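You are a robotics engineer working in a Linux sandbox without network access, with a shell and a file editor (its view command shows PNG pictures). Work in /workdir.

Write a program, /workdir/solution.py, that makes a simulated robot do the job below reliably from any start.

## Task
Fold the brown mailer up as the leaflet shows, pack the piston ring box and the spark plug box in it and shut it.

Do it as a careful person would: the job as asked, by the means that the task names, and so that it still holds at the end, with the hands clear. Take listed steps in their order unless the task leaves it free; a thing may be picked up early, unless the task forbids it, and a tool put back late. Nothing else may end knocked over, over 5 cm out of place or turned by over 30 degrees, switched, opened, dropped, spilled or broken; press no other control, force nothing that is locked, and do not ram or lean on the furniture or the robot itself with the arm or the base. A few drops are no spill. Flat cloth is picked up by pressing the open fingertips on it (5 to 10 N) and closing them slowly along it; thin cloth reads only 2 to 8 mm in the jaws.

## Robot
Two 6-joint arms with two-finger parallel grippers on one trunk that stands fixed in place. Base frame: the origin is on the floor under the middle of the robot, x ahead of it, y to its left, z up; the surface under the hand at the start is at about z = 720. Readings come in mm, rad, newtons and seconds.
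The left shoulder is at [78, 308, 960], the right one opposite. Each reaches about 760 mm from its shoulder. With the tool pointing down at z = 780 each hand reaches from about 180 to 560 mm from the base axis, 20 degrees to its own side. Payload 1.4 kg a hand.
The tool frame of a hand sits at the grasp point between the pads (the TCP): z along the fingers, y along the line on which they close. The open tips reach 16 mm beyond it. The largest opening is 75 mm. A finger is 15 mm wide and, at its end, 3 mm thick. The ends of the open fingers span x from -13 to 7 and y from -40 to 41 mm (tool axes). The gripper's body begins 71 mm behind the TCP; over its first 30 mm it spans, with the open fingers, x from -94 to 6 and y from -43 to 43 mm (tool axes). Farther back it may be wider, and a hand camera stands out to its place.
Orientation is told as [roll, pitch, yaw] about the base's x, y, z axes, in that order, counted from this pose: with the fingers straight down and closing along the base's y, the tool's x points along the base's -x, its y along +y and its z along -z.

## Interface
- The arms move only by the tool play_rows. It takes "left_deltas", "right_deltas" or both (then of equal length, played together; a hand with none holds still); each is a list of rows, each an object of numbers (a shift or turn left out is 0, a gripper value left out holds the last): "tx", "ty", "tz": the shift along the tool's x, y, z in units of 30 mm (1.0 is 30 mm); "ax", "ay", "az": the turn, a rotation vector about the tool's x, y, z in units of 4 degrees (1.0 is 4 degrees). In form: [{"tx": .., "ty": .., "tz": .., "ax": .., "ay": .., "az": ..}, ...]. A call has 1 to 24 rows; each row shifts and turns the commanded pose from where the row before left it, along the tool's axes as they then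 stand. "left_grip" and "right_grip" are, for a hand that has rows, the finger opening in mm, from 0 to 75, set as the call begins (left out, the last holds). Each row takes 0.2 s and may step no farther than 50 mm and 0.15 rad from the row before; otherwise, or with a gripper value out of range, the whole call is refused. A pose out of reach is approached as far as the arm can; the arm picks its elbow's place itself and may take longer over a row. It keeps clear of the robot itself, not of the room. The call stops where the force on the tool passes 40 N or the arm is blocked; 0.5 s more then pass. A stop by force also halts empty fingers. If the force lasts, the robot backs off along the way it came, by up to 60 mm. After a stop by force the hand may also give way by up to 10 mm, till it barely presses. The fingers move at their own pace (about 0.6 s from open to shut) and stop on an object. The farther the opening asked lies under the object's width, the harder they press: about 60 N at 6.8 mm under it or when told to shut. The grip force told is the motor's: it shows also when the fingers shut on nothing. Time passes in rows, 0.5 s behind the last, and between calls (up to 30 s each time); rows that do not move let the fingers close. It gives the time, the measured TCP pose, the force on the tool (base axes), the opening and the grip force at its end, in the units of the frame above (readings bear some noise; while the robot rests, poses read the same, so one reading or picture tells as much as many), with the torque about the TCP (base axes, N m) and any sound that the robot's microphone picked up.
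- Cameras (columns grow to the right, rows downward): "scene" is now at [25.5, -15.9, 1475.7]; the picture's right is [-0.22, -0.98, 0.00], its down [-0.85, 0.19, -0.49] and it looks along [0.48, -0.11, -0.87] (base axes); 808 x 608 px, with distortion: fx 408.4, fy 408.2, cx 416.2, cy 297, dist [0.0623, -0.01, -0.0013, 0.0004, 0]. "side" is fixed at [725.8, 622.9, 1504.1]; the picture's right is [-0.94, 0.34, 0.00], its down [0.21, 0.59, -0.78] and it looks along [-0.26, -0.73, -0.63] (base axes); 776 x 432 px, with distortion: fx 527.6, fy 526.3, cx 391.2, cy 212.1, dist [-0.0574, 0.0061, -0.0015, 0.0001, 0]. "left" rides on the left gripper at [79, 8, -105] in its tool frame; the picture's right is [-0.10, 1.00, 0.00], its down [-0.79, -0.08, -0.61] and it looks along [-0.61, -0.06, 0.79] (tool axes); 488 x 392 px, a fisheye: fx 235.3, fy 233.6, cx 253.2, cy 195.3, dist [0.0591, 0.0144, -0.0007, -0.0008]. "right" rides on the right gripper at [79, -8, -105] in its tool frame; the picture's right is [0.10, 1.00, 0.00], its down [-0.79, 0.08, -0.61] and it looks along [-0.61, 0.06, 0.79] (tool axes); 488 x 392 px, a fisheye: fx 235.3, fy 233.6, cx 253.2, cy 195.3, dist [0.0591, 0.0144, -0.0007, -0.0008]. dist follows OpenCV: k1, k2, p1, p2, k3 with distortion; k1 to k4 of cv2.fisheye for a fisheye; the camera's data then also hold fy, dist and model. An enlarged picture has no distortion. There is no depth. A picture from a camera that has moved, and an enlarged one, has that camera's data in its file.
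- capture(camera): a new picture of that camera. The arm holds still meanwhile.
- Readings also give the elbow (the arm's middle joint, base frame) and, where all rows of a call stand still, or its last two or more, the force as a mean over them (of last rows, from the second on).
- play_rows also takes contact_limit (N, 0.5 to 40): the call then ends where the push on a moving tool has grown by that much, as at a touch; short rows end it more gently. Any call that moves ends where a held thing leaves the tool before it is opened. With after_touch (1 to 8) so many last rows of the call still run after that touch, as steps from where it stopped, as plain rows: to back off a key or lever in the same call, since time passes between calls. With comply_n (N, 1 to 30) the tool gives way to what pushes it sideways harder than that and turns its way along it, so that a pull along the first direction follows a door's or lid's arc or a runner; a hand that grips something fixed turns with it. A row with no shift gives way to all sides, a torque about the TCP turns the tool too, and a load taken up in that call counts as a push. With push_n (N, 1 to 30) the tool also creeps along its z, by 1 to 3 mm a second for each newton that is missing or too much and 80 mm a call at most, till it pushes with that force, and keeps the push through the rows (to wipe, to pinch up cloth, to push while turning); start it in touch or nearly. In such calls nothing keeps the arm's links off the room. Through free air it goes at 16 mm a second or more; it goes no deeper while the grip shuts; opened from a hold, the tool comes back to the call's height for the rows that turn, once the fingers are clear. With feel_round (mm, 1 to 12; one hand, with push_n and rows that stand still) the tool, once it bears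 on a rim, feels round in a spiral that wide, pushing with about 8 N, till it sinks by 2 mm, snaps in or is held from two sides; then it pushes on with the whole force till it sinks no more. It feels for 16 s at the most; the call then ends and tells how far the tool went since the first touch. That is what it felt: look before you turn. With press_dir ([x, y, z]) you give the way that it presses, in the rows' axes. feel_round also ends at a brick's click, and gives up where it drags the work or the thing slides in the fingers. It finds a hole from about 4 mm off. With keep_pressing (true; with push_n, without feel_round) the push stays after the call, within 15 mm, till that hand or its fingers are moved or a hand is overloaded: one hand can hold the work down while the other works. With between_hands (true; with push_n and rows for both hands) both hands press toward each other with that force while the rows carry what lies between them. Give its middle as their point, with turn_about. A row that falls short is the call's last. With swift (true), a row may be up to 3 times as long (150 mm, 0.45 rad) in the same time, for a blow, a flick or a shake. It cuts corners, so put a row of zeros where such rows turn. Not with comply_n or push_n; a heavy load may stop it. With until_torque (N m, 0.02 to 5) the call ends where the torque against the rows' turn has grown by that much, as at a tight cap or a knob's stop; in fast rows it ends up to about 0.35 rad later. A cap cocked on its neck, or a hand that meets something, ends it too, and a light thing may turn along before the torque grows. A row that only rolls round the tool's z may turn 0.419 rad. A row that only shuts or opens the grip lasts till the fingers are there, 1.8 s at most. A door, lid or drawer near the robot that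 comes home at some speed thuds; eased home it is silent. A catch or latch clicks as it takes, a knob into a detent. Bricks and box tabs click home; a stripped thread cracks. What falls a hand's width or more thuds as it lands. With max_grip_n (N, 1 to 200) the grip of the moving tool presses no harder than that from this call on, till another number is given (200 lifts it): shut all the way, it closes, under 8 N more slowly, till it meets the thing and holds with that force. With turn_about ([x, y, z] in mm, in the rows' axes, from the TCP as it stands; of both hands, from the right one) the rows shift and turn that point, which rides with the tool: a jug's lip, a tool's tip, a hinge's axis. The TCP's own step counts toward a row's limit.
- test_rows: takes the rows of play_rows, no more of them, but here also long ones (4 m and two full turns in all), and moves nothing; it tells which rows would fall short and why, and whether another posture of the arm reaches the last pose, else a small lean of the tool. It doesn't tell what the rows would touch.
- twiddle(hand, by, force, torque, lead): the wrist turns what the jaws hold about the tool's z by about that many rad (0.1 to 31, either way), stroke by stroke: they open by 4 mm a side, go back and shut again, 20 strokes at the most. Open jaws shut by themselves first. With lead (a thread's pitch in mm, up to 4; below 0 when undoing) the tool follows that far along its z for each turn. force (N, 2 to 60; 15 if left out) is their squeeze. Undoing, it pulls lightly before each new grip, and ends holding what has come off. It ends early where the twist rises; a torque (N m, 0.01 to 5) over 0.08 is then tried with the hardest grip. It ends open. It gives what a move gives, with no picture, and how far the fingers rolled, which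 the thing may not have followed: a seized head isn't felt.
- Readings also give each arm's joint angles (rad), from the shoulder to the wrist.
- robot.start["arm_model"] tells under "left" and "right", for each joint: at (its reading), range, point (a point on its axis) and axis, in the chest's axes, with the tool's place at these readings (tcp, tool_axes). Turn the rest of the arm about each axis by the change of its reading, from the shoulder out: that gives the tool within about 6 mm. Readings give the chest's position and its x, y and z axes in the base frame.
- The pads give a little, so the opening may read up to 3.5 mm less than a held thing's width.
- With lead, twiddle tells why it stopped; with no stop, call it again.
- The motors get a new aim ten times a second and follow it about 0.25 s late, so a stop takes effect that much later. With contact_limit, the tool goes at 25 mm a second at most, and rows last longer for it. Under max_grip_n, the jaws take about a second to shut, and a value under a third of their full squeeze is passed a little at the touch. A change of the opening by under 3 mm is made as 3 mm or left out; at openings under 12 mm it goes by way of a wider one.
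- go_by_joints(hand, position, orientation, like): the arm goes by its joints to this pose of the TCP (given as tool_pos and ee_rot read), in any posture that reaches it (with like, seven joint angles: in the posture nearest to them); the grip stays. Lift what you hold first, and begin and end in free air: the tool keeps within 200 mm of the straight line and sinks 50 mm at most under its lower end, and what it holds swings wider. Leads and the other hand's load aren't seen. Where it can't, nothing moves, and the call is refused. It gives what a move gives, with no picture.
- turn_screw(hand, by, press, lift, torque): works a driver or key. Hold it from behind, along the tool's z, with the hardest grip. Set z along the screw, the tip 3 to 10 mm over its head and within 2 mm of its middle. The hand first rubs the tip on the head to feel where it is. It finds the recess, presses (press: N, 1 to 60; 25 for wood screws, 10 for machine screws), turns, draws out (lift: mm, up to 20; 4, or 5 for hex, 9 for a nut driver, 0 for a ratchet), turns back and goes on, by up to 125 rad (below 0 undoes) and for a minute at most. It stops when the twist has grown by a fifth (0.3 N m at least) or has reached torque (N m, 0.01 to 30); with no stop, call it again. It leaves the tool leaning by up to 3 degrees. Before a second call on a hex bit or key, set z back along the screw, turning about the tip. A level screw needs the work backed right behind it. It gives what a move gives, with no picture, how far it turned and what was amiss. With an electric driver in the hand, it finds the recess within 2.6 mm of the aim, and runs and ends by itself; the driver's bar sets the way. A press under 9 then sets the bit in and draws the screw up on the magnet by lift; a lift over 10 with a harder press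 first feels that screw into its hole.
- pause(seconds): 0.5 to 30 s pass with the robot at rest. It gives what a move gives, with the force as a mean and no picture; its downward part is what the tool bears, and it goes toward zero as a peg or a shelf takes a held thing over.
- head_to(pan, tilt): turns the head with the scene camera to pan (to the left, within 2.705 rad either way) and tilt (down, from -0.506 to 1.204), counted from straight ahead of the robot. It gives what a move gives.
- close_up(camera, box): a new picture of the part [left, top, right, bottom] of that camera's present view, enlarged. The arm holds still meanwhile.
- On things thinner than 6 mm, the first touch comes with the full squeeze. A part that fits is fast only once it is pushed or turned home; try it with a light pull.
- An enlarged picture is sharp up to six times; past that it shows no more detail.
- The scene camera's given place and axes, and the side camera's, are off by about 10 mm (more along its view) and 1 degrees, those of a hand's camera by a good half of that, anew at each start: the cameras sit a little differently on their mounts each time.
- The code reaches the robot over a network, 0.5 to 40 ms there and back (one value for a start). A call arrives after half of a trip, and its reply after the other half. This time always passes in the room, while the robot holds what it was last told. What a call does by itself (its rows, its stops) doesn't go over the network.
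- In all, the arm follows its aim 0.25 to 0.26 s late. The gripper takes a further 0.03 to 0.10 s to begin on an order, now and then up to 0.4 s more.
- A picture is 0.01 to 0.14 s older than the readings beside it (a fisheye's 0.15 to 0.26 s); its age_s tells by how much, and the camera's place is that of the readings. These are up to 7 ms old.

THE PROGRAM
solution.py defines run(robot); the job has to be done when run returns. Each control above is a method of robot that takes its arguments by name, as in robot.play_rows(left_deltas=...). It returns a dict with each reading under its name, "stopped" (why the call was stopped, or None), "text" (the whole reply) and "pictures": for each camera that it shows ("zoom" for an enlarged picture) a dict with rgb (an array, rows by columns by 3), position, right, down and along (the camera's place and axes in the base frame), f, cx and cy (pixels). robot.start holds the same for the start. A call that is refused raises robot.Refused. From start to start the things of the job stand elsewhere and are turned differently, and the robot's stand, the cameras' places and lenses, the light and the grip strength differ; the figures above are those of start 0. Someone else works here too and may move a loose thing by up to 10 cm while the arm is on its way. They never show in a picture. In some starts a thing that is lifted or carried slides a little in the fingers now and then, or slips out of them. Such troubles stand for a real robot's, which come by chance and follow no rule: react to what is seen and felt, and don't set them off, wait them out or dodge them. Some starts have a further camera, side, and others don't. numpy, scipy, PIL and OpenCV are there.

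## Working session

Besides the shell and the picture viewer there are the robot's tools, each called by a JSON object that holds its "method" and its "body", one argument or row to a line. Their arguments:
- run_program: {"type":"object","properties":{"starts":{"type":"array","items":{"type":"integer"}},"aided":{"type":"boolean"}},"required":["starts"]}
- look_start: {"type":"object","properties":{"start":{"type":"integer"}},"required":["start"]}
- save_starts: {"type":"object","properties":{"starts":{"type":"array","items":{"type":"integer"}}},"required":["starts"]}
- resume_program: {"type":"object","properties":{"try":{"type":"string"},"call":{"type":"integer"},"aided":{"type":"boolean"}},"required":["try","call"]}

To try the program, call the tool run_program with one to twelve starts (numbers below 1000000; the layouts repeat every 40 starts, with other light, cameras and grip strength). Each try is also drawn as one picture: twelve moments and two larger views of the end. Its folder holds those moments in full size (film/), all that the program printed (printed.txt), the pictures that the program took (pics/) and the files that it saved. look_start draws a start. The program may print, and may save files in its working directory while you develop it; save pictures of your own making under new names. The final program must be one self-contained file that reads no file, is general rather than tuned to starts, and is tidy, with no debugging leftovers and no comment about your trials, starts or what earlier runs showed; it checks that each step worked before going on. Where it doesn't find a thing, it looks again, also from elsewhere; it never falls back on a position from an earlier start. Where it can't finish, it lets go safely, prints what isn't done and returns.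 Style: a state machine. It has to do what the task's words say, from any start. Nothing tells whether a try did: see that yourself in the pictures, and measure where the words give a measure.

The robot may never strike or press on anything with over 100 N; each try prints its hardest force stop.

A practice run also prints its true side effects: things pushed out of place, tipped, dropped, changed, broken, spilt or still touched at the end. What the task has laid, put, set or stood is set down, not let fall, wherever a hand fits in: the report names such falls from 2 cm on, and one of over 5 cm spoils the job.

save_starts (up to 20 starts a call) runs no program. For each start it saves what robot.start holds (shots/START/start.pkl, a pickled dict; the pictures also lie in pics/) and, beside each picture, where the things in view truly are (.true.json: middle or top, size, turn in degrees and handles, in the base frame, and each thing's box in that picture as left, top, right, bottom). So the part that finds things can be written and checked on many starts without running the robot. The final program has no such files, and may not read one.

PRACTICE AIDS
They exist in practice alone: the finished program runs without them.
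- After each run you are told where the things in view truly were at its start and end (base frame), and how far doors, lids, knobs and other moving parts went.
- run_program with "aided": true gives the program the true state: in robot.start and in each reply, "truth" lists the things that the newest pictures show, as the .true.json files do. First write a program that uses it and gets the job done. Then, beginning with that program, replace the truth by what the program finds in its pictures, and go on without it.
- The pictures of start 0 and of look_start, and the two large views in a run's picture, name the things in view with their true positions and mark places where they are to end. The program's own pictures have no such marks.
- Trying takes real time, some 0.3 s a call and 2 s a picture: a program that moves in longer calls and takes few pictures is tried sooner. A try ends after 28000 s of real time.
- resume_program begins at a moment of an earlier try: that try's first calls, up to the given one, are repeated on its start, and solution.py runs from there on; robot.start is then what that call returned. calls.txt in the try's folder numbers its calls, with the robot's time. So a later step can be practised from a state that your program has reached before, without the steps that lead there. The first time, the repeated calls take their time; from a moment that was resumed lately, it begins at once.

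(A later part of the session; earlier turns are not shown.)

{"method": "run_program", "body": {
  "starts": [1,4,5,8,10,12,13,16,19,21,22,29],
  "aided": true
}}

```text
start 1: the program ran to its end; ended at 1103 s after 574 calls; force stops 1, the hardest at 40 N; side effects: none; picture: runs/081_start1/film.png
truly, at the start (base frame, mm): brown mailer middle [242.0, -81.0, 721.0], turned -152.0 degrees; piston ring box middle [550.0, -26.0, 728.0], turned -135.0 degrees; brown mailer inside top [243.0, -85.0, 723.0], turned -152.0 degrees; spark plug box middle [395.0, 146.0, 730.0], turned 122.0 degrees; brown mailer left front ear middle [297.0, 37.0, 721.0], turned to -0.0 degrees (shut 90.0, open 0.0); brown mailer back wall middle [279.0, -152.0, 721.0], turned to -0.0 degrees (shut 90.0, open 0.0); brown mailer lid middle [316.0, -221.0, 721.0], turned to -0.0 degrees (shut 90.0, open 0.0); brown mailer front wall middle [204.0, -11.0, 721.0], turned to 0.0 degrees (shut 90.0, open 0.0); brown mailer right back ear middle [187.0, -200.0, 721.0], turned to 0.0 degrees (shut 90.0, open 0.0); brown mailer left back ear middle [371.0, -101.0, 721.0], turned to 0.0 degrees (shut 90.0, open 0.0); brown mailer right lid wing middle [232.0, -266.0, 721.0], turned to 0.0 degrees (shut 90.0, open 0.0); brown mailer left lid wing middle [401.0, -176.0, 721.0], turned to 0.0 degrees (shut 90.0, open 0.0); brown mailer left outer wall middle [343.0, -27.0, 721.0], turned to -0.0 degrees (shut 90.0, open 0.0); brown mailer left wall top middle [372.0, -11.0, 721.0], turned to -0.0 degrees (shut 90.0, open 0.0); brown mailer tuck flap middle [351.0, -287.0, 721.0], turned to -0.0 degrees (shut 90.0, open 0.0); brown mailer right outer wall middle [140.0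, -136.0, 721.0], turned to -0.0 degrees (shut 90.0, open 0.0)
truly, at the end (base frame, mm): brown mailer middle [405.0, 15.0, 721.0], turned -95.0 degrees; piston ring box middle [411.0, 39.0, 731.0], turned 174.0 degrees; brown mailer inside top [409.0, 15.0, 723.0], turned -95.0 degrees; spark plug box middle [401.0, -13.0, 733.0], turned 174.0 degrees; wire brush middle [262.0, -474.0, 740.0], turned -60.0 degrees; lapping stick middle [350.0, -370.0, 729.0], turned -127.0 degrees; piston middle [417.0, -530.0, 743.0], turned -105.0 degrees; spark plug middle [107.0, -498.0, 728.0], turned -85.0 degrees; steel rinsing cup middle [361.0, -658.0, 758.0], turned -135.0 degrees; head nut middle [193.0, -653.0, 729.0], turned -135.0 degrees; copper washer middle [223.0, -682.0, 725.0], turned -135.0 degrees; head nut middle [175.0, -676.0, 729.0], turned -118.0 degrees; copper washer middle [206.0, -706.0, 725.0], turned -135.0 degrees; steel nut dish middle [177.0, -700.0, 732.0], turned -130.0 degrees; brown mailer left wall top middle [413.0, 98.0, 781.0], turned to 81.2 degrees (shut 90.0, open 0.0); brown mailer left front ear middle [384.0, 100.0, 750.0], turned to 89.4 degrees (shut 90.0, open 0.0)
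truly, parts that move: brown mailer left front ear turns from 90 (shut) to 0 (open) degrees: -0 at the start, -6.1 to 147.6 on the way, 89.4 at the end; brown mailer back wall turns from 90 (shut) to 0 (open) degrees: -0 at the start, -0 to 146.5 on the way, 91.2 at the end; brown mailer lid turns from 90 (shut) to 0 (open) degrees: -0 at the start, -4 to 91.5 on the way, 91.4 at the end; brown mailer front wall turns from 90 (shut) to 0 (open) degrees: 0 at the start, 0 to 138.9 on the way, 89.2 at the end; brown mailer right back ear turns from 90 (shut) to 0 (open) degrees: 0 at the start, -23.7 to 148.8 on the way, 89.4 at the end; brown mailer left back ear turns from 90 (shut) to 0 (open) degrees: 0 at the start, -24.7 to 154.8 on the way, 89.4 at the end; brown mailer right lid wing turns from 90 (shut) to 0 (open) degrees: 0 at the start, -0.6 to 148.2 on the way, 89 at the end; brown mailer left lid wing turns from 90 (shut) to 0 (open) degrees: 0 at the start, 0 to 155.6 on the way, 92.7 at the end
[232] Setback in front_wall: stopped in row 16 (right hand): the force on the tool passed its limit at 40 N (the readings are from after the stop); the commanded pose is now the measured one
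The mailer is folded, packed and shut.
END 574 done 20:26:41 cpu=68

start 4: the program ran to its end; ended at 1102 s after 561 calls; force stops 0; side effects: none; picture: runs/081_start4/film.png
truly, at the start (base frame, mm): brown mailer middle [258.0, -100.0, 721.0], turned -110.0 degrees; piston ring box middle [631.0, 113.0, 728.0], turned -61.0 degrees; brown mailer inside top [262.0, -101.0, 723.0], turned -110.0 degrees; spark plug box middle [488.0, 114.0, 730.0], turned 74.0 degrees; brown mailer back wall middle [333.0, -127.0, 721.0], turned to -0.0 degrees (shut 90.0, open 0.0); brown mailer lid middle [407.0, -154.0, 721.0], turned to -0.0 degrees (shut 90.0, open 0.0); brown mailer right lid wing middle [374.0, -244.0, 721.0], turned to 0.0 degrees (shut 90.0, open 0.0); brown mailer right back ear middle [296.0, -225.0, 721.0], turned to 0.0 degrees (shut 90.0, open 0.0); brown mailer tuck flap middle [477.0, -179.0, 721.0], turned to -0.0 degrees (shut 90.0, open 0.0); brown mailer right outer wall middle [219.0, -208.0, 721.0], turned to -0.0 degrees (shut 90.0, open 0.0); brown mailer left lid wing middle [440.0, -63.0, 721.0], turned to 0.0 degrees (shut 90.0, open 0.0); brown mailer left back ear middle [368.0, -28.0, 721.0], turned to 0.0 degrees (shut 90.0, open 0.0); brown mailer right wall top middle [208.0, -239.0, 721.0], turned to -0.0 degrees (shut 90.0, open 0.0); brown mailer right inner wall middle [197.0, -269.0, 721.0], turned to -0.0 degrees (shut 90.0, open 0.0); brown mailer left outer wall middle [297.0, 9.0, 721.0], turned to -0.0 degrees (shut 90.0, open 0.0); brown mailer front wall middle [183.0, -72.0, 721.0], turned to 0.0 degrees (shut 90.0, open 0.0)
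truly, at the end (base frame, mm): brown mailer middle [431.0, 16.0, 721.0], turned -95.0 degrees; piston ring box middle [436.0, 38.0, 731.0], turned -6.0 degrees; brown mailer inside top [435.0, 15.0, 723.0], turned -95.0 degrees; spark plug box middle [432.0, -15.0, 733.0], turned 175.0 degrees; lapping stick middle [385.0, -405.0, 729.0], turned -127.0 degrees; wire brush middle [297.0, -509.0, 740.0], turned -60.0 degrees; spark plug middle [142.0, -533.0, 728.0], turned -85.0 degrees; piston middle [453.0, -566.0, 743.0], turned -105.0 degrees; steel rinsing cup middle [396.0, -693.0, 758.0], turned -135.0 degrees; head nut middle [228.0, -688.0, 729.0], turned -135.0 degrees; copper washer middle [258.0, -718.0, 725.0], turned -135.0 degrees; head nut middle [211.0, -711.0, 729.0], turned -118.0 degrees; copper washer middle [242.0, -741.0, 725.0], turned -135.0 degrees; steel nut dish middle [212.0, -735.0, 732.0], turned -130.0 degrees; leaflet middle [694.0, -451.0, 974.0], turned -135.0 degrees; brown mailer left wall top middle [438.0, 98.0, 781.0], turned to 81.0 degrees (shut 90.0, open 0.0)
truly, parts that move: brown mailer back wall turns from 90 (shut) to 0 (open) degrees: -0 at the start, -0 to 146.9 on the way, 91.3 at the end; brown mailer lid turns from 90 (shut) to 0 (open) degrees: -0 at the start, -3.7 to 91.5 on the way, 91.4 at the end; brown mailer right lid wing turns from 90 (shut) to 0 (open) degrees: 0 at the start, -0.2 to 148.6 on the way, 89 at the end; brown mailer right back ear turns from 90 (shut) to 0 (open) degrees: 0 at the start, -24.9 to 145.7 on the way, 89.4 at the end; brown mailer tuck flap turns from 90 (shut) to 0 (open) degrees: -0 at the start, -0 to 130 on the way, 88.1 at the end; brown mailer right outer wall turns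 from 90 (shut) to 0 (open) degrees: -0 at the start, -0.7 to 90.4 on the way, 89.6 at the end; brown mailer left lid wing turns from 90 (shut) to 0 (open) degrees: 0 at the start, 0 to 151.2 on the way, 89.9 at the end; brown mailer left back ear turns from 90 (shut) to 0 (open) degrees: 0 at the start, -26.1 to 153 on the way, 89.4 at the end
[282] Setback in right_ears: the right back ear springs back
The mailer is folded, packed and shut.
END 561 done 20:27:29 cpu=67

start 5: the program ran to its end; ended at 1053 s after 554 calls; force stops 0; side effects: none; picture: runs/081_start5/film.png
truly, at the start (base frame, mm): brown mailer middle [341.0, -71.0, 721.0], turned -121.0 degrees; piston ring box middle [530.0, 145.0, 728.0], turned -90.0 degrees; brown mailer inside top [344.0, -73.0, 723.0], turned -121.0 degrees; spark plug box middle [362.0, 154.0, 730.0], turned 167.0 degrees; brown mailer right back ear middle [353.0, -201.0, 721.0], turned to 0.0 degrees (shut 90.0, open 0.0); brown mailer right lid wing middle [426.0, -236.0, 721.0], turned to 0.0 degrees (shut 90.0, open 0.0); brown mailer back wall middle [409.0, -113.0, 721.0], turned to -0.0 degrees (shut 90.0, open 0.0); brown mailer lid middle [476.0, -154.0, 721.0], turned to -0.0 degrees (shut 90.0, open 0.0); brown mailer right outer wall middle [280.0, -170.0, 721.0], turned to -0.0 degrees (shut 90.0, open 0.0); brown mailer right wall top middle [263.0, -198.0, 721.0], turned to -0.0 degrees (shut 90.0, open 0.0); brown mailer right inner wall middle [247.0, -225.0, 721.0], turned to -0.0 degrees (shut 90.0, open 0.0); brown mailer tuck flap middle [540.0, -193.0, 721.0], turned to -0.0 degrees (shut 90.0, open 0.0); lapping stick middle [350.0, -370.0, 729.0], turned -127.0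 degrees; brown mailer left inner wall middle [435.0, 83.0, 721.0], turned to -0.0 degrees (shut 90.0, open 0.0); brown mailer left lid wing middle [526.0, -72.0, 721.0], turned to 0.0 degrees (shut 90.0, open 0.0); brown mailer left back ear middle [462.0, -23.0, 721.0], turned to 0.0 degrees (shut 90.0, open 0.0)
truly, at the end (base frame, mm): brown mailer middle [404.0, 24.0, 721.0], turned -89.0 degrees; piston ring box middle [408.0, 51.0, 731.0], turned -2.0 degrees; brown mailer inside top [408.0, 24.0, 723.0], turned -89.0 degrees; spark plug box middle [405.0, -5.0, 733.0], turned 177.0 degrees; wire brush middle [262.0, -474.0, 740.0], turned -60.0 degrees; lapping stick middle [350.0, -370.0, 729.0], turned -127.0 degrees; piston middle [417.0, -530.0, 743.0], turned -105.0 degrees; spark plug middle [107.0, -498.0, 728.0], turned -85.0 degrees; steel rinsing cup middle [361.0, -658.0, 758.0], turned -135.0 degrees; head nut middle [193.0, -653.0, 729.0], turned -135.0 degrees; copper washer middle [223.0, -682.0, 725.0], turned -135.0 degrees; head nut middle [175.0, -676.0, 729.0], turned -118.0 degrees; copper washer middle [206.0, -706.0, 725.0], turned -135.0 degrees; leaflet middle [656.0, -408.0, 974.0], turned -134.0 degrees; steel nut dish middle [177.0, -700.0, 732.0], turned -130.0 degrees; brown mailer left wall top middle [403.0, 107.0, 781.0], turned to 81.3 degrees (shut 90.0, open 0.0)
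truly, parts that move: brown mailer right back ear turns from 90 (shut) to 0 (open) degrees: 0 at the start, -23.9 to 146.6 on the way, 89.4 at the end; brown mailer right lid wing turns from 90 (shut) to 0 (open) degrees: 0 at the start, -0.3 to 144.8 on the way, 89 at the end; brown mailer back wall turns from 90 (shut) to 0 (open) degrees: -0 at the start, -0 to 146.5 on the way, 91.2 at the end; brown mailer lid turns from 90 (shut) to 0 (open) degrees: -0 at the start, -3.7 to 91.5 on the way, 91.5 at the end; brown mailer right outer wall turns from 90 (shut) to 0 (open) degrees: -0 at the start, -0.4 to 90.4 on the way, 89.6 at the end; brown mailer right wall top turns from 90 (shut) to 0 (open) degrees: -0 at the start, -0.2 to 99 on the way, 81.7 at the end; brown mailer right inner wall turns from 90 (shut) to 0 (open) degrees: -0 at the start, -0 to 111.9 on the way, 97.5 at the end; brown mailer tuck flap turns from 90 (shut) to 0 (open) degrees: -0 at the start, -0 to 132.1 on the way, 88.1 at the end
[215] Setback in left_ears: the mailer has wandered off
The mailer is folded, packed and shut.
END 554 done 20:25:55 cpu=59

start 8: the program ran to its end; ended at 947 s after 501 calls; force stops 1, the hardest at 40 N; side effects: none; picture: runs/081_start8/film.png
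truly, at the start (base frame, mm): brown mailer middle [263.0, -81.0, 721.0], turned -117.0 degrees; piston ring box middle [510.0, 228.0, 728.0], turned 41.0 degrees; brown mailer inside top [266.0, -83.0, 723.0], turned -117.0 degrees; spark plug box middle [467.0, 85.0, 730.0], turned -88.0 degrees; brown mailer back wall middle [334.0, -117.0, 721.0], turned to -0.0 degrees (shut 90.0, open 0.0); brown mailer lid middle [404.0, -153.0, 721.0], turned to -0.0 degrees (shut 90.0, open 0.0); brown mailer right back ear middle [285.0, -210.0, 721.0], turned to 0.0 degrees (shut 90.0, open 0.0); brown mailer left back ear middle [380.0, -24.0, 721.0], turned to 0.0 degrees (shut 90.0, open 0.0); brown mailer right outer wall middle [210.0, -184.0, 721.0], turned to -0.0 degrees (shut 90.0, open 0.0); brown mailer left outer wall middle [315.0, 22.0, 721.0], turned to -0.0 degrees (shut 90.0, open 0.0); brown mailer front wall middle [192.0, -45.0, 721.0], turned to 0.0 degrees (shut 90.0, open 0.0); brown mailer right lid wing middle [361.0, -238.0, 721.0], turned to 0.0 degrees (shut 90.0, open 0.0); brown mailer left lid wing middle [448.0, -68.0, 721.0], turned to 0.0 degrees (shut 90.0, open 0.0); brown mailer right wall top middle [196.0, -213.0, 721.0], turned to -0.0 degrees (shut 90.0, open 0.0); brown mailer left wall top middle [330.0, 51.0, 721.0], turned to -0.0 degrees (shut 90.0, open 0.0); brown mailer right front ear middle [145.0, -138.0, 721.0], turned to -0.0 degrees (shut 90.0, open 0.0)
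truly, at the end (base frame, mm): brown mailer middle [399.0, 23.0, 721.0], turned -91.0 degrees; piston ring box middle [408.0, 53.0, 731.0], turned -4.0 degrees; brown mailer inside top [403.0, 23.0, 723.0], turned -91.0 degrees; spark plug box middle [400.0, -9.0, 733.0], turned -2.0 degrees; wire brush middle [262.0, -474.0, 740.0], turned -60.0 degrees; lapping stick middle [350.0, -370.0, 729.0], turned -127.0 degrees; piston middle [417.0, -530.0, 743.0], turned -105.0 degrees; spark plug middle [107.0, -498.0, 728.0], turned -85.0 degrees; steel rinsing cup middle [361.0, -658.0, 758.0], turned -135.0 degrees; head nut middle [193.0, -653.0, 729.0], turned -135.0 degrees; copper washer middle [223.0, -682.0, 725.0], turned -135.0 degrees; head nut middle [175.0, -676.0, 729.0], turned -118.0 degrees; copper washer middle [206.0, -706.0, 725.0], turned -135.0 degrees; steel nut dish middle [177.0, -700.0, 732.0], turned -130.0 degrees; brown mailer left wall top middle [400.0, 106.0, 781.0], turned to 80.8 degrees (shut 90.0, open 0.0); brown mailer left front ear middle [371.0, 106.0, 750.0], turned to 89.4 degrees (shut 90.0, open 0.0)
truly, parts that move: brown mailer back wall turns from 90 (shut) to 0 (open) degrees: -0 at the start, -0 to 146.6 on the way, 91.2 at the end; brown mailer lid turns from 90 (shut) to 0 (open) degrees: -0 at the start, -4 to 91.5 on the way, 91.5 at the end; brown mailer right back ear turns from 90 (shut) to 0 (open) degrees: 0 at the start, -24 to 152.3 on the way, 89.4 at the end; brown mailer left back ear turns from 90 (shut) to 0 (open) degrees: 0 at the start, -24.9 to 151.2 on the way, 89.4 at the end; brown mailer right outer wall turns from 90 (shut) to 0 (open) degrees: -0 at the start, -0 to 90.4 on the way, 89.6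 at the end; brown mailer left outer wall turns from 90 (shut) to 0 (open) degrees: -0 at the start, -3.4 to 90.4 on the way, 89.6 at the end; brown mailer front wall turns from 90 (shut) to 0 (open) degrees: 0 at the start, 0 to 140.4 on the way, 89.2 at the end; brown mailer right lid wing turns from 90 (shut) to 0 (open) degrees: 0 at the start, 0 to 153.6 on the way, 91.7 at the end
[175] Setback in front_wall: stopped in row 13 (right hand): the force on the tool passed its limit at 40 N (the readings are from after the stop); the commanded pose is now the measured one
The mailer is folded, packed and shut.
END 501 done 20:22:49 cpu=54

start 10: the program ran to its end; ended at 1185 s after 663 calls; force stops 0; side effects: none; picture: runs/081_start10/film.png
truly, at the start (base frame, mm): brown mailer middle [351.0, -81.0, 721.0], turned -117.0 degrees; piston ring box middle [640.0, -15.0, 728.0], turned 131.0 degrees; brown mailer inside top [355.0, -83.0, 723.0], turned -117.0 degrees; spark plug box middle [558.0, 60.0, 730.0], turned -14.0 degrees; brown mailer left front ear middle [328.0, 47.0, 721.0], turned to -0.0 degrees (shut 90.0, open 0.0); brown mailer right outer wall middle [299.0, -184.0, 721.0], turned to -0.0 degrees (shut 90.0, open 0.0); brown mailer right front ear middle [234.0, -139.0, 721.0], turned to -0.0 degrees (shut 90.0, open 0.0); brown mailer right wall top middle [284.0, -214.0, 721.0], turned to -0.0 degrees (shut 90.0, open 0.0); brown mailer front wall middle [280.0, -45.0, 721.0], turned to 0.0 degrees (shut 90.0, open 0.0); brown mailer right back ear middle [374.0, -210.0, 721.0], turned to 0.0 degrees (shut 90.0, open 0.0); brown mailer right inner wall middle [270.0, -242.0, 721.0], turned to -0.0 degrees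 (shut 90.0, open 0.0); brown mailer back wall middle [423.0, -118.0, 721.0], turned to -0.0 degrees (shut 90.0, open 0.0); brown mailer left outer wall middle [403.0, 22.0, 721.0], turned to -0.0 degrees (shut 90.0, open 0.0); brown mailer left wall top middle [418.0, 51.0, 721.0], turned to -0.0 degrees (shut 90.0, open 0.0); brown mailer left inner wall middle [433.0, 80.0, 721.0], turned to -0.0 degrees (shut 90.0, open 0.0); brown mailer right lid wing middle [449.0, -239.0, 721.0], turned to 0.0 degrees (shut 90.0, open 0.0)
truly, at the end (base frame, mm): brown mailer middle [418.0, -28.0, 721.0], turned -92.0 degrees; piston ring box middle [426.0, -6.0, 731.0], turned 177.0 degrees; brown mailer inside top [422.0, -28.0, 723.0], turned -92.0 degrees; spark plug box middle [419.0, -59.0, 733.0], turned -1.0 degrees; lapping stick middle [421.0, -440.0, 729.0], turned -127.0 degrees; wire brush middle [332.0, -544.0, 740.0], turned -60.0 degrees; spark plug middle [177.0, -569.0, 728.0], turned -85.0 degrees; piston middle [488.0, -601.0, 743.0], turned -105.0 degrees; head nut middle [264.0, -723.0, 729.0], turned -135.0 degrees; brown mailer right wall top middle [416.0, -111.0, 781.0], turned to 81.6 degrees (shut 90.0, open 0.0); brown mailer right front ear middle [387.0, -110.0, 750.0], turned to 89.4 degrees (shut 90.0, open 0.0); brown mailer right outer wall middle [416.0, -114.0, 751.0], turned to 89.6 degrees (shut 90.0, open 0.0); head nut middle [246.0, -747.0, 729.0], turned -118.0 degrees; brown mailer right inner wall middle [416.0, -107.0, 753.0], turned to 97.7 degrees (shut 90.0, open 0.0); steel rinsing cup middle [431.0, -728.0, 758.0], turned -135.0 degrees; brown mailer right lid wing middle [417.0, -103.0, 757.0], turned to 89.0 degrees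 (shut 90.0, open 0.0)
truly, parts that move: brown mailer left front ear turns from 90 (shut) to 0 (open) degrees: -0 at the start, -7.8 to 146.7 on the way, 89.4 at the end; brown mailer right outer wall turns from 90 (shut) to 0 (open) degrees: -0 at the start, -0 to 90.4 on the way, 89.6 at the end; brown mailer right front ear turns from 90 (shut) to 0 (open) degrees: -0 at the start, -2.8 to 158.2 on the way, 89.4 at the end; brown mailer right wall top turns from 90 (shut) to 0 (open) degrees: -0 at the start, -0.2 to 98.1 on the way, 81.6 at the end; brown mailer front wall turns from 90 (shut) to 0 (open) degrees: 0 at the start, 0 to 136.9 on the way, 89.2 at the end; brown mailer right back ear turns from 90 (shut) to 0 (open) degrees: 0 at the start, -24.5 to 143.2 on the way, 89.4 at the end; brown mailer right inner wall turns from 90 (shut) to 0 (open) degrees: -0 at the start, -0 to 111.9 on the way, 97.7 at the end; brown mailer back wall turns from 90 (shut) to 0 (open) degrees: -0 at the start, -0 to 146.7 on the way, 91.2 at the end
[454] Setback in pack: stopped in row 5 (left hand): the held thing left the tool; the commanded pose is now the measured one
[468] Setback in pack: the spark plug box is not where it was
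[505] Setback in pack: stopped in row 2 (left hand): the held thing left the tool; the commanded pose is now the measured one
The mailer is folded, packed and shut.
END 663 done 20:28:14 cpu=73

start 12: the program ran to its end; ended at 1171 s after 625 calls; force stops 0; side effects: none; picture: runs/081_start12/film.png
truly, at the start (base frame, mm): brown mailer middle [473.0, -201.0, 721.0], turned -84.0 degrees; piston ring box middle [469.0, 181.0, 728.0], turned 22.0 degrees; brown mailer inside top [477.0, -201.0, 723.0], turned -84.0 degrees; spark plug box middle [624.0, 55.0, 730.0], turned -169.0 degrees; brown mailer right inner wall middle [491.0, -381.0, 721.0], turned to -0.0 degrees (shut 90.0, open 0.0); brown mailer right front ear middle [406.0, -313.0, 721.0], turned to -0.0 degrees (shut 90.0, open 0.0); brown mailer right wall top middle [488.0, -349.0, 721.0], turned to -0.0 degrees (shut 90.0, open 0.0); brown mailer right outer wall middle [485.0, -316.0, 721.0], turned to -0.0 degrees (shut 90.0, open 0.0); brown mailer front wall middle [394.0, -209.0, 721.0], turned to 0.0 degrees (shut 90.0, open 0.0); brown mailer right back ear middle [562.0, -298.0, 721.0], turned to 0.0 degrees (shut 90.0, open 0.0); spark plug middle [677.0, -577.0, 728.0], turned -40.0 degrees
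truly, at the end (base frame, mm): brown mailer middle [436.0, 9.0, 721.0], turned -95.0 degrees; piston ring box middle [431.0, 33.0, 731.0], turned -2.0 degrees; brown mailer inside top [440.0, 9.0, 723.0], turned -95.0 degrees; spark plug box middle [437.0, -26.0, 733.0], turned 176.0 degrees; brown mailer left wall top middle [442.0, 91.0, 781.0], turned to 80.3 degrees (shut 90.0, open 0.0); brown mailer left front ear middle [413.0, 94.0, 750.0], turned to 89.4 degrees (shut 90.0, open 0.0); brown mailer left outer wall middle [442.0, 95.0, 751.0], turned to 89.6 degrees (shut 90.0, open 0.0); brown mailer left inner wall middle [442.0, 88.0, 753.0], turned to 98.9 degrees (shut 90.0, open 0.0); brown mailer left lid wing middle [443.0, 83.0, 757.0], turned to 90.4 degrees (shut 90.0, open 0.0); brown mailer right wall top middle [429.0, -73.0, 781.0], turned to 80.9 degrees (shut 90.0, open 0.0); brown mailer right front ear middle [400.0, -71.0, 750.0], turned to 89.4 degrees (shut 90.0, open 0.0); brown mailer left back ear middle [470.0, 89.0, 749.0], turned to 89.5 degrees (shut 90.0, open 0.0); brown mailer right outer wall middle [429.0, -77.0, 751.0], turned to 89.6 degrees (shut 90.0, open 0.0); brown mailer right inner wall middle [429.0, -70.0, 753.0], turned to 98.3 degrees (shut 90.0, open 0.0); brown mailer right lid wing middle [431.0, -66.0, 757.0], turned to 89.0 degrees (shut 90.0, open 0.0); brown mailer right back ear middle [457.0, -76.0, 749.0], turned to 89.4 degrees (shut 90.0, open 0.0)
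truly, parts that move: brown mailer right inner wall turns from 90 (shut) to 0 (open) degrees: -0 at the start, -0 to 111.9 on the way, 98.3 at the end; brown mailer right front ear turns from 90 (shut) to 0 (open) degrees: -0 at the start, -8.1 to 150.5 on the way, 89.4 at the end; brown mailer right wall top turns from 90 (shut) to 0 (open) degrees: -0 at the start, -0.2 to 99.1 on the way, 80.9 at the end; brown mailer right outer wall turns from 90 (shut) to 0 (open) degrees: -0 at the start, -0 to 90.4 on the way, 89.6 at the end; brown mailer front wall turns from 90 (shut) to 0 (open) degrees: 0 at the start, -0.1 to 140.4 on the way, 89.2 at the end; brown mailer right back ear turns from 90 (shut) to 0 (open) degrees: 0 at the start, -27.8 to 149.3 on the way, 89.4 at the end; brown mailer left front ear turns from 90 (shut) to 0 (open) degrees: -0 at the start, -9.5 to 148.5 on the way, 89.4 at the end; brown mailer back wall turns from 90 (shut) to 0 (open) degrees: -0 at the start, -0 to 147.9 on the way, 91.2 at the end
[223] Setback in front_wall: the front wall springs back
[454] Setback in pack: the piston ring box is not in the fingers
The mailer is folded, packed and shut.
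END 625 done 20:28:40 cpu=78

start 13: the program ran to its end; ended at 1088 s after 582 calls; force stops 0; side effects: none; picture: runs/081_start13/film.png
truly, at the start (base frame, mm): brown mailer middle [364.0, -98.0, 721.0], turned -151.0 degrees; piston ring box middle [641.0, 46.0, 728.0], turned -96.0 degrees; brown mailer inside top [366.0, -101.0, 723.0], turned -151.0 degrees; spark plug box middle [447.0, 148.0, 730.0], turned -146.0 degrees; brown mailer left front ear middle [417.0, 22.0, 721.0], turned to -0.0 degrees (shut 90.0, open 0.0); brown mailer front wall middle [325.0, -28.0, 721.0], turned to 0.0 degrees (shut 90.0, open 0.0); brown mailer right outer wall middle [264.0, -155.0, 721.0], turned to -0.0 degrees (shut 90.0, open 0.0); brown mailer right wall top middle [235.0, -171.0, 721.0], turned to -0.0 degrees (shut 90.0, open 0.0); brown mailer right back ear middle [312.0, -218.0, 721.0], turned to 0.0 degrees (shut 90.0, open 0.0); brown mailer right front ear middle [235.0, -81.0, 721.0], turned to -0.0 degrees (shut 90.0, open 0.0); brown mailer left outer wall middle [465.0, -41.0, 721.0], turned to -0.0 degrees (shut 90.0, open 0.0); brown mailer right inner wall middle [207.0, -186.0, 721.0], turned to -0.0 degrees (shut 90.0, open 0.0); brown mailer left wall top middle [494.0, -25.0, 721.0], turned to -0.0 degrees (shut 90.0, open 0.0); brown mailer back wall middle [404.0, -168.0, 721.0], turned to -0.0 degrees (shut 90.0, open 0.0); brown mailer left inner wall middle [521.0, -9.0, 721.0], turned to -0.0 degrees (shut 90.0, open 0.0); brown mailer right lid wing middle [359.0, -283.0, 721.0], turned to 0.0 degrees (shut 90.0, open 0.0)
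truly, at the end (base frame, mm): brown mailer middle [404.0, 13.0, 721.0], turned -87.0 degrees; piston ring box middle [406.0, 38.0, 731.0], turned -179.0 degrees; brown mailer inside top [408.0, 14.0, 723.0], turned -87.0 degrees; spark plug box middle [405.0, -14.0, 733.0], turned -176.0 degrees; lapping stick middle [385.0, -405.0, 729.0], turned -127.0 degrees; wire brush middle [297.0, -509.0, 740.0], turned -60.0 degrees; spark plug middle [142.0, -533.0, 728.0], turned -85.0 degrees; piston middle [453.0, -566.0, 743.0], turned -105.0 degrees; head nut middle [229.0, -688.0, 729.0], turned -135.0 degrees; steel rinsing cup middle [396.0, -693.0, 758.0], turned -135.0 degrees; copper washer middle [258.0, -718.0, 725.0], turned -135.0 degrees; head nut middle [211.0, -711.0, 729.0], turned -118.0 degrees; brown mailer left wall top middle [399.0, 96.0, 781.0], turned to 81.9 degrees (shut 90.0, open 0.0); brown mailer left front ear middle [371.0, 94.0, 750.0], turned to 89.4 degrees (shut 90.0, open 0.0); brown mailer left outer wall middle [399.0, 99.0, 751.0], turned to 89.6 degrees (shut 90.0, open 0.0); steel nut dish middle [212.0, -735.0, 732.0], turned -130.0 degrees
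truly, parts that move: brown mailer left front ear turns from 90 (shut) to 0 (open) degrees: -0 at the start, -18.9 to 147.7 on the way, 89.4 at the end; brown mailer front wall turns from 90 (shut) to 0 (open) degrees: 0 at the start, 0 to 144.3 on the way, 89.2 at the end; brown mailer right outer wall turns from 90 (shut) to 0 (open) degrees: -0 at the start, -0.7 to 90.4 on the way, 89.6 at the end; brown mailer right wall top turns from 90 (shut) to 0 (open) degrees: -0 at the start, -0.2 to 98.9 on the way, 80.6 at the end; brown mailer right back ear turns from 90 (shut) to 0 (open) degrees: 0 at the start, -23.1 to 151 on the way, 89.5 at the end; brown mailer right front ear turns from 90 (shut) to 0 (open) degrees: -0 at the start, -17.4 to 150.2 on the way, 89.4 at the end; brown mailer left outer wall turns from 90 (shut) to 0 (open) degrees: -0 at the start, -3.1 to 90.4 on the way, 89.6 at the end; brown mailer right inner wall turns from 90 (shut) to 0 (open) degrees: -0 at the start, -0 to 111.8 on the way, 98.6 at the end
[238] Setback in left_ears: the mailer has wandered off
The mailer is folded, packed and shut.
END 582 done 20:26:15 cpu=63

start 16: the program ran to its end; ended at 470 s after 264 calls; force stops 1, the hardest at 40 N; side effects: none; picture: runs/081_start16/film.png
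truly, at the start (base frame, mm): brown mailer middle [329.0, -86.0, 721.0], turned -112.0 degrees; piston ring box middle [495.0, 162.0, 728.0], turned 86.0 degrees; brown mailer inside top [332.0, -88.0, 723.0], turned -112.0 degrees; spark plug box middle [677.0, 36.0, 730.0], turned 4.0 degrees; brown mailer back wall middle [403.0, -116.0, 721.0], turned to -0.0 degrees (shut 90.0, open 0.0); brown mailer right back ear middle [363.0, -212.0, 721.0], turned to 0.0 degrees (shut 90.0, open 0.0); brown mailer right outer wall middle [286.0, -194.0, 721.0], turned to -0.0 degrees (shut 90.0, open 0.0); brown mailer lid middle [476.0, -145.0, 721.0], turned to -0.0 degrees (shut 90.0, open 0.0); brown mailer right lid wing middle [440.0, -234.0, 721.0], turned to 0.0 degrees (shut 90.0, open 0.0); brown mailer right wall top middle [274.0, -224.0, 721.0], turned to -0.0 degrees (shut 90.0, open 0.0); brown mailer front wall middle [254.0, -57.0, 721.0], turned to 0.0 degrees (shut 90.0, open 0.0); brown mailer left back ear middle [440.0, -18.0, 721.0], turned to 0.0 degrees (shut 90.0, open 0.0); brown mailer right front ear middle [217.0, -154.0, 721.0], turned to -0.0 degrees (shut 90.0, open 0.0); brown mailer right inner wall middle [262.0, -254.0, 721.0], turned to -0.0 degrees (shut 90.0, open 0.0); brown mailer left outer wall middle [371.0, 21.0, 721.0], turned to -0.0 degrees (shut 90.0, open 0.0); brown mailer left lid wing middle [511.0, -56.0, 721.0], turned to 0.0 degrees (shut 90.0, open 0.0)
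truly, at the end (base frame, mm): brown mailer middle [387.0, 1.0, 722.0], turned -83.0 degrees; piston ring box middle [641.0, 296.0, 728.0], turned 179.0 degrees; brown mailer inside top [391.0, 1.0, 723.0], turned -83.0 degrees; spark plug box middle [645.0, 192.0, 730.0], turned -12.0 degrees; wire brush middle [297.0, -509.0, 740.0], turned -60.0 degrees; lapping stick middle [385.0, -405.0, 729.0], turned -127.0 degrees; spark plug middle [142.0, -533.0, 728.0], turned -85.0 degrees; piston middle [453.0, -566.0, 743.0], turned -105.0 degrees; brown mailer left inner wall middle [365.0, 180.0, 722.0], turned to -1.0 degrees (shut 90.0, open 0.0); head nut middle [228.0, -688.0, 729.0], turned -135.0 degrees; steel rinsing cup middle [396.0, -693.0, 758.0], turned -135.0 degrees; brown mailer right inner wall middle [409.0, -178.0, 721.0], turned to 0.2 degrees (shut 90.0, open 0.0); brown mailer left wall top middle [369.0, 148.0, 722.0], turned to -1.0 degrees (shut 90.0, open 0.0); head nut middle [211.0, -711.0, 729.0], turned -118.0 degrees; copper washer middle [258.0, -718.0, 725.0], turned -135.0 degrees; brown mailer right wall top middle [405.0, -146.0, 722.0], turned to -0.2 degrees (shut 90.0, open 0.0)
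truly, parts that move: brown mailer back wall turns from 90 (shut) to 0 (open) degrees: -0 at the start, -0 to 148.1 on the way, 67.2 at the end; brown mailer right back ear turns from 90 (shut) to 0 (open) degrees: 0 at the start, -27.8 to 0 on the way, -12.4 at the end; brown mailer right outer wall turns from 90 (shut) to 0 (open) degrees: -0 at the start, -0.1 to 0.8 on the way, 0 at the end; brown mailer lid turns from 90 (shut) to 0 (open) degrees: -0 at the start, -1.1 to 8.7 on the way, -0.4 at the end; brown mailer right lid wing turns from 90 (shut) to 0 (open) degrees: 0 at the start, 0 to 0.3 on the way, 0.3 at the end; brown mailer right wall top turns from 90 (shut) to 0 (open) degrees: -0 at the start, -0.2 to 0.1 on the way, -0.2 at the end; brown mailer front wall turns from 90 (shut) to 0 (open) degrees: 0 at the start, 0 to 71.1 on the way, 30.6 at the end; brown mailer left back ear turns from 90 (shut) to 0 (open) degrees: 0 at the start, -27.8 to 51.6 on the way, -3.3 at the end
[122] Setback in back_wall: stopped in row 16 (right hand): the force on the tool passed its limit at 40 N (the readings are from after the stop); the commanded pose is now the measured one
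[205] Setback in front_wall: left hand out of reach, approached as far as the arm can: row 12 (row 12: the arm would meet the robot's body; short by 7.0 mm and 0.052 rad)
[222] Setback in front_wall: left hand out of reach, approached as far as the arm can: row 12 (row 12: the arm would meet the robot's body; short by 4.0 mm and 0.017 rad)
[239] Setback in front_wall: left hand out of reach, approached as far as the arm can: row 12 (row 12: the arm would meet the robot's body; short by 4.0 mm and 0.017 rad)
[256] Setback in front_wall: left hand out of reach, approached as far as the arm can: row 12 (row 12: the arm would meet the robot's body; short by 5.0 mm and 0.017 rad)
Not done: front wall, left ears, right ears, right side, left side, pack, tuck flap, first wing, second wing, shut
END 264 front_wall 20:03:35 cpu=32

start 19: the program ran to its end; ended at 1166 s after 617 calls; force stops 0; side effects: none; picture: runs/081_start19/film.png
truly, at the start (base frame, mm): brown mailer middle [387.0, -256.0, 721.0], turned -118.0 degrees; piston ring box middle [646.0, 19.0, 728.0], turned -141.0 degrees; brown mailer inside top [391.0, -258.0, 723.0], turned -118.0 degrees; spark plug box middle [574.0, -75.0, 730.0], turned 121.0 degrees; brown mailer front wall middle [316.0, -219.0, 721.0], turned to 0.0 degrees (shut 90.0, open 0.0); brown mailer right front ear middle [269.0, -312.0, 721.0], turned to -0.0 degrees (shut 90.0, open 0.0); brown mailer right outer wall middle [333.0, -358.0, 721.0], turned to -0.0 degrees (shut 90.0, open 0.0); brown mailer right wall top middle [318.0, -387.0, 721.0], turned to -0.0 degrees (shut 90.0, open 0.0); brown mailer left front ear middle [366.0, -127.0, 721.0], turned to -0.0 degrees (shut 90.0, open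 0.0); brown mailer right inner wall middle [303.0, -415.0, 721.0], turned to -0.0 degrees (shut 90.0, open 0.0); brown mailer back wall middle [458.0, -293.0, 721.0], turned to -0.0 degrees (shut 90.0, open 0.0); brown mailer right back ear middle [408.0, -385.0, 721.0], turned to 0.0 degrees (shut 90.0, open 0.0); brown mailer left outer wall middle [441.0, -154.0, 721.0], turned to -0.0 degrees (shut 90.0, open 0.0); brown mailer left wall top middle [456.0, -125.0, 721.0], turned to -0.0 degrees (shut 90.0, open 0.0); brown mailer left back ear middle [505.0, -200.0, 721.0], turned to 0.0 degrees (shut 90.0, open 0.0); brown mailer left inner wall middle [471.0, -96.0, 721.0], turned to -0.0 degrees (shut 90.0, open 0.0)
truly, at the end (base frame, mm): brown mailer middle [421.0, -92.0, 721.0], turned -90.0 degrees; piston ring box middle [426.0, -67.0, 731.0], turned 179.0 degrees; brown mailer inside top [425.0, -92.0, 723.0], turned -90.0 degrees; spark plug box middle [425.0, -122.0, 733.0], turned 178.0 degrees; lapping stick middle [420.0, -511.0, 729.0], turned -127.0 degrees; wire brush middle [332.0, -615.0, 740.0], turned -62.0 degrees; brown mailer right wall top middle [421.0, -175.0, 781.0], turned to 81.1 degrees (shut 90.0, open 0.0); spark plug middle [177.0, -639.0, 728.0], turned -85.0 degrees; brown mailer right front ear middle [392.0, -174.0, 750.0], turned to 89.4 degrees (shut 90.0, open 0.0); brown mailer right outer wall middle [421.0, -178.0, 751.0], turned to 89.6 degrees (shut 90.0, open 0.0); brown mailer right inner wall middle [421.0, -171.0, 753.0], turned to 98.1 degrees (shut 90.0, open 0.0); brown mailer right lid wing middle [422.0, -167.0, 757.0], turned to 89.0 degrees (shut 90.0, open 0.0); brown mailer right back ear middle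 [449.0, -175.0, 749.0], turned to 89.4 degrees (shut 90.0, open 0.0); piston middle [488.0, -672.0, 743.0], turned -105.0 degrees; brown mailer front wall middle [370.0, -92.0, 751.0], turned to 89.2 degrees (shut 90.0, open 0.0); brown mailer tuck flap middle [373.0, -92.0, 750.0], turned to 88.1 degrees (shut 90.0, open 0.0)
truly, parts that move: brown mailer front wall turns from 90 (shut) to 0 (open) degrees: 0 at the start, 0 to 142 on the way, 89.2 at the end; brown mailer right front ear turns from 90 (shut) to 0 (open) degrees: -0 at the start, -11.6 to 153.6 on the way, 89.4 at the end; brown mailer right outer wall turns from 90 (shut) to 0 (open) degrees: -0 at the start, -3.3 to 90.4 on the way, 89.6 at the end; brown mailer right wall top turns from 90 (shut) to 0 (open) degrees: -0 at the start, -0.3 to 97.8 on the way, 81.1 at the end; brown mailer left front ear turns from 90 (shut) to 0 (open) degrees: -0 at the start, -13.4 to 148 on the way, 89.4 at the end; brown mailer right inner wall turns from 90 (shut) to 0 (open) degrees: -0 at the start, -0 to 111.1 on the way, 98.1 at the end; brown mailer back wall turns from 90 (shut) to 0 (open) degrees: -0 at the start, -0 to 148.3 on the way, 91.2 at the end; brown mailer right back ear turns from 90 (shut) to 0 (open) degrees: 0 at the start, -28 to 137.7 on the way, 89.4 at the end
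[61] Setback in park: stopped in row 3 (left hand): the held thing left the tool; the commanded pose is now the measured one
[411] Setback in pack: the mailer has wandered off
The mailer is folded, packed and shut.
END 617 done 20:28:59 cpu=68

start 21: the program ran to its end; ended at 977 s after 518 calls; force stops 0; side effects: none; picture: runs/081_start21/film.png
truly, at the start (base frame, mm): brown mailer middle [473.0, -156.0, 721.0], turned -57.0 degrees; piston ring box middle [558.0, 156.0, 728.0], turned -117.0 degrees; brown mailer inside top [477.0, -154.0, 723.0], turned -57.0 degrees; spark plug box middle [436.0, 111.0, 730.0], turned 98.0 degrees; brown mailer front wall middle [406.0, -199.0, 721.0], turned to 0.0 degrees (shut 90.0, open 0.0); brown mailer left front ear middle [351.0, -111.0, 721.0], turned to -0.0 degrees (shut 90.0, open 0.0); brown mailer left outer wall middle [411.0, -59.0, 721.0], turned to -0.0 degrees (shut 90.0, open 0.0); brown mailer left wall top middle [393.0, -31.0, 721.0], turned to -0.0 degrees (shut 90.0, open 0.0); brown mailer right front ear middle [464.0, -286.0, 721.0], turned to -0.0 degrees (shut 90.0, open 0.0); brown mailer left inner wall middle [376.0, -4.0, 721.0], turned to -0.0 degrees (shut 90.0, open 0.0); brown mailer back wall middle [541.0, -113.0, 721.0], turned to -0.0 degrees (shut 90.0, open 0.0); brown mailer left back ear middle [483.0, -26.0, 721.0], turned to 0.0 degrees (shut 90.0, open 0.0); brown mailer right outer wall middle [536.0, -253.0, 721.0], turned to -0.0 degrees (shut 90.0, open 0.0); brown mailer right wall top middle [553.0, -281.0, 721.0], turned to -0.0 degrees (shut 90.0, open 0.0); brown mailer right back ear middle [596.0, -201.0, 721.0], turned to 0.0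 degrees (shut 90.0, open 0.0); brown mailer right inner wall middle [571.0, -308.0, 721.0], turned to -0.0 degrees (shut 90.0, open 0.0)
truly, at the end (base frame, mm): brown mailer middle [424.0, -3.0, 721.0], turned -90.0 degrees; piston ring box middle [434.0, 21.0, 731.0], turned 179.0 degrees; brown mailer inside top [428.0, -3.0, 723.0], turned -90.0 degrees; spark plug box middle [429.0, -32.0, 733.0], turned 180.0 degrees; brown mailer right wall top middle [424.0, -85.0, 781.0], turned to 80.7 degrees (shut 90.0, open 0.0); brown mailer right front ear middle [395.0, -85.0, 750.0], turned to 89.4 degrees (shut 90.0, open 0.0); brown mailer right outer wall middle [424.0, -89.0, 751.0], turned to 89.6 degrees (shut 90.0, open 0.0); brown mailer right inner wall middle [424.0, -82.0, 753.0], turned to 98.5 degrees (shut 90.0, open 0.0); brown mailer right lid wing middle [425.0, -78.0, 757.0], turned to 89.0 degrees (shut 90.0, open 0.0); brown mailer left wall top middle [423.0, 80.0, 781.0], turned to 81.1 degrees (shut 90.0, open 0.0); brown mailer right back ear middle [452.0, -85.0, 749.0], turned to 89.4 degrees (shut 90.0, open 0.0); brown mailer left front ear middle [394.0, 80.0, 750.0], turned to 89.4 degrees (shut 90.0, open 0.0); brown mailer left outer wall middle [423.0, 83.0, 751.0], turned to 89.6 degrees (shut 90.0, open 0.0); brown mailer left inner wall middle [423.0, 76.0, 753.0], turned to 98.1 degrees (shut 90.0, open 0.0); brown mailer left lid wing middle [424.0, 71.0, 757.0], turned to 92.3 degrees (shut 90.0, open 0.0); brown mailer left back ear middle [451.0, 80.0, 749.0], turned to 89.4 degrees (shut 90.0, open 0.0)
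truly, parts that move: brown mailer front wall turns from 90 (shut) to 0 (open) degrees: 0 at the start, -0.2 to 136.7 on the way, 89.2 at the end; brown mailer left front ear turns from 90 (shut) to 0 (open) degrees: -0 at the start, -4.7 to 149.1 on the way, 89.4 at the end; brown mailer left outer wall turns from 90 (shut) to 0 (open) degrees: -0 at the start, -2.4 to 90.4 on the way, 89.6 at the end; brown mailer left wall top turns from 90 (shut) to 0 (open) degrees: -0 at the start, -0.2 to 99.2 on the way, 81.1 at the end; brown mailer right front ear turns from 90 (shut) to 0 (open) degrees: -0 at the start, -2.7 to 152 on the way, 89.4 at the end; brown mailer left inner wall turns from 90 (shut) to 0 (open) degrees: -0 at the start, -0.1 to 111.6 on the way, 98.1 at the end; brown mailer back wall turns from 90 (shut) to 0 (open) degrees: -0 at the start, -0 to 146.7 on the way, 91.2 at the end; brown mailer left back ear turns from 90 (shut) to 0 (open) degrees: 0 at the start, -24.8 to 151.9 on the way, 89.4 at the end
The mailer is folded, packed and shut.
END 518 done 20:24:13 cpu=54

start 22: the program ran to its end; ended at 1261 s after 660 calls; force stops 1, the hardest at 40 N; side effects: none; picture: runs/081_start22/film.png
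truly, at the start (base frame, mm): brown mailer middle [356.0, -105.0, 721.0], turned -119.0 degrees; piston ring box middle [658.0, 115.0, 728.0], turned 142.0 degrees; brown mailer inside top [360.0, -107.0, 723.0], turned -119.0 degrees; spark plug box middle [582.0, 36.0, 730.0], turned 36.0 degrees; brown mailer left inner wall middle [444.0, 53.0, 721.0], turned to -0.0 degrees (shut 90.0, open 0.0); brown mailer left front ear middle [338.0, 24.0, 721.0], turned to -0.0 degrees (shut 90.0, open 0.0); brown mailer left wall top middle [428.0, 25.0, 721.0], turned to -0.0 degrees (shut 90.0, open 0.0); brown mailer left outer wall middle [412.0, -4.0, 721.0], turned to -0.0 degrees (shut 90.0, open 0.0); brown mailer front wall middle [286.0, -66.0, 721.0], turned to 0.0 degrees (shut 90.0, open 0.0); brown mailer right front ear middle [237.0, -158.0, 721.0], turned to -0.0 degrees (shut 90.0, open 0.0); brown mailer left back ear middle [475.0, -52.0, 721.0], turned to 0.0 degrees (shut 90.0, open 0.0); brown mailer right outer wall middle [300.0, -206.0, 721.0], turned to -0.0 degrees (shut 90.0, open 0.0); brown mailer right wall top middle [284.0, -235.0, 721.0], turned to -0.0 degrees (shut 90.0, open 0.0); brown mailer right inner wall middle [268.0, -263.0, 721.0], turned to -0.0 degrees (shut 90.0, open 0.0); brown mailer back wall middle [426.0, -144.0, 721.0], turned to -0.0 degrees (shut 90.0, open 0.0); brown mailer right back ear middle [374.0, -235.0, 721.0], turned to 0.0 degrees (shut 90.0, open 0.0)
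truly, at the end (base frame, mm): brown mailer middle [421.0, -28.0, 721.0], turned -93.0 degrees; piston ring box middle [422.0, -3.0, 731.0], turned 177.0 degrees; brown mailer inside top [425.0, -28.0, 723.0], turned -93.0 degrees; spark plug box middle [424.0, -59.0, 735.0], turned -3.0 degrees; wire brush middle [332.0, -544.0, 740.0], turned -60.0 degrees; spark plug middle [177.0, -569.0, 728.0], turned -85.0 degrees; lapping stick middle [420.0, -440.0, 729.0], turned -127.0 degrees; piston middle [488.0, -601.0, 743.0], turned -105.0 degrees; head nut middle [264.0, -723.0, 729.0], turned -135.0 degrees; head nut middle [246.0, -747.0, 729.0], turned -118.0 degrees; copper washer middle [293.0, -753.0, 725.0], turned -135.0 degrees; steel rinsing cup middle [431.0, -728.0, 758.0], turned -135.0 degrees; steel nut dish middle [247.0, -771.0, 732.0], turned -130.0 degrees; brown mailer right wall top middle [417.0, -111.0, 781.0], turned to 81.6 degrees (shut 90.0, open 0.0); copper washer middle [277.0, -776.0, 725.0], turned -135.0 degrees; brown mailer right front ear middle [389.0, -109.0, 750.0], turned to 89.4 degrees (shut 90.0, open 0.0)
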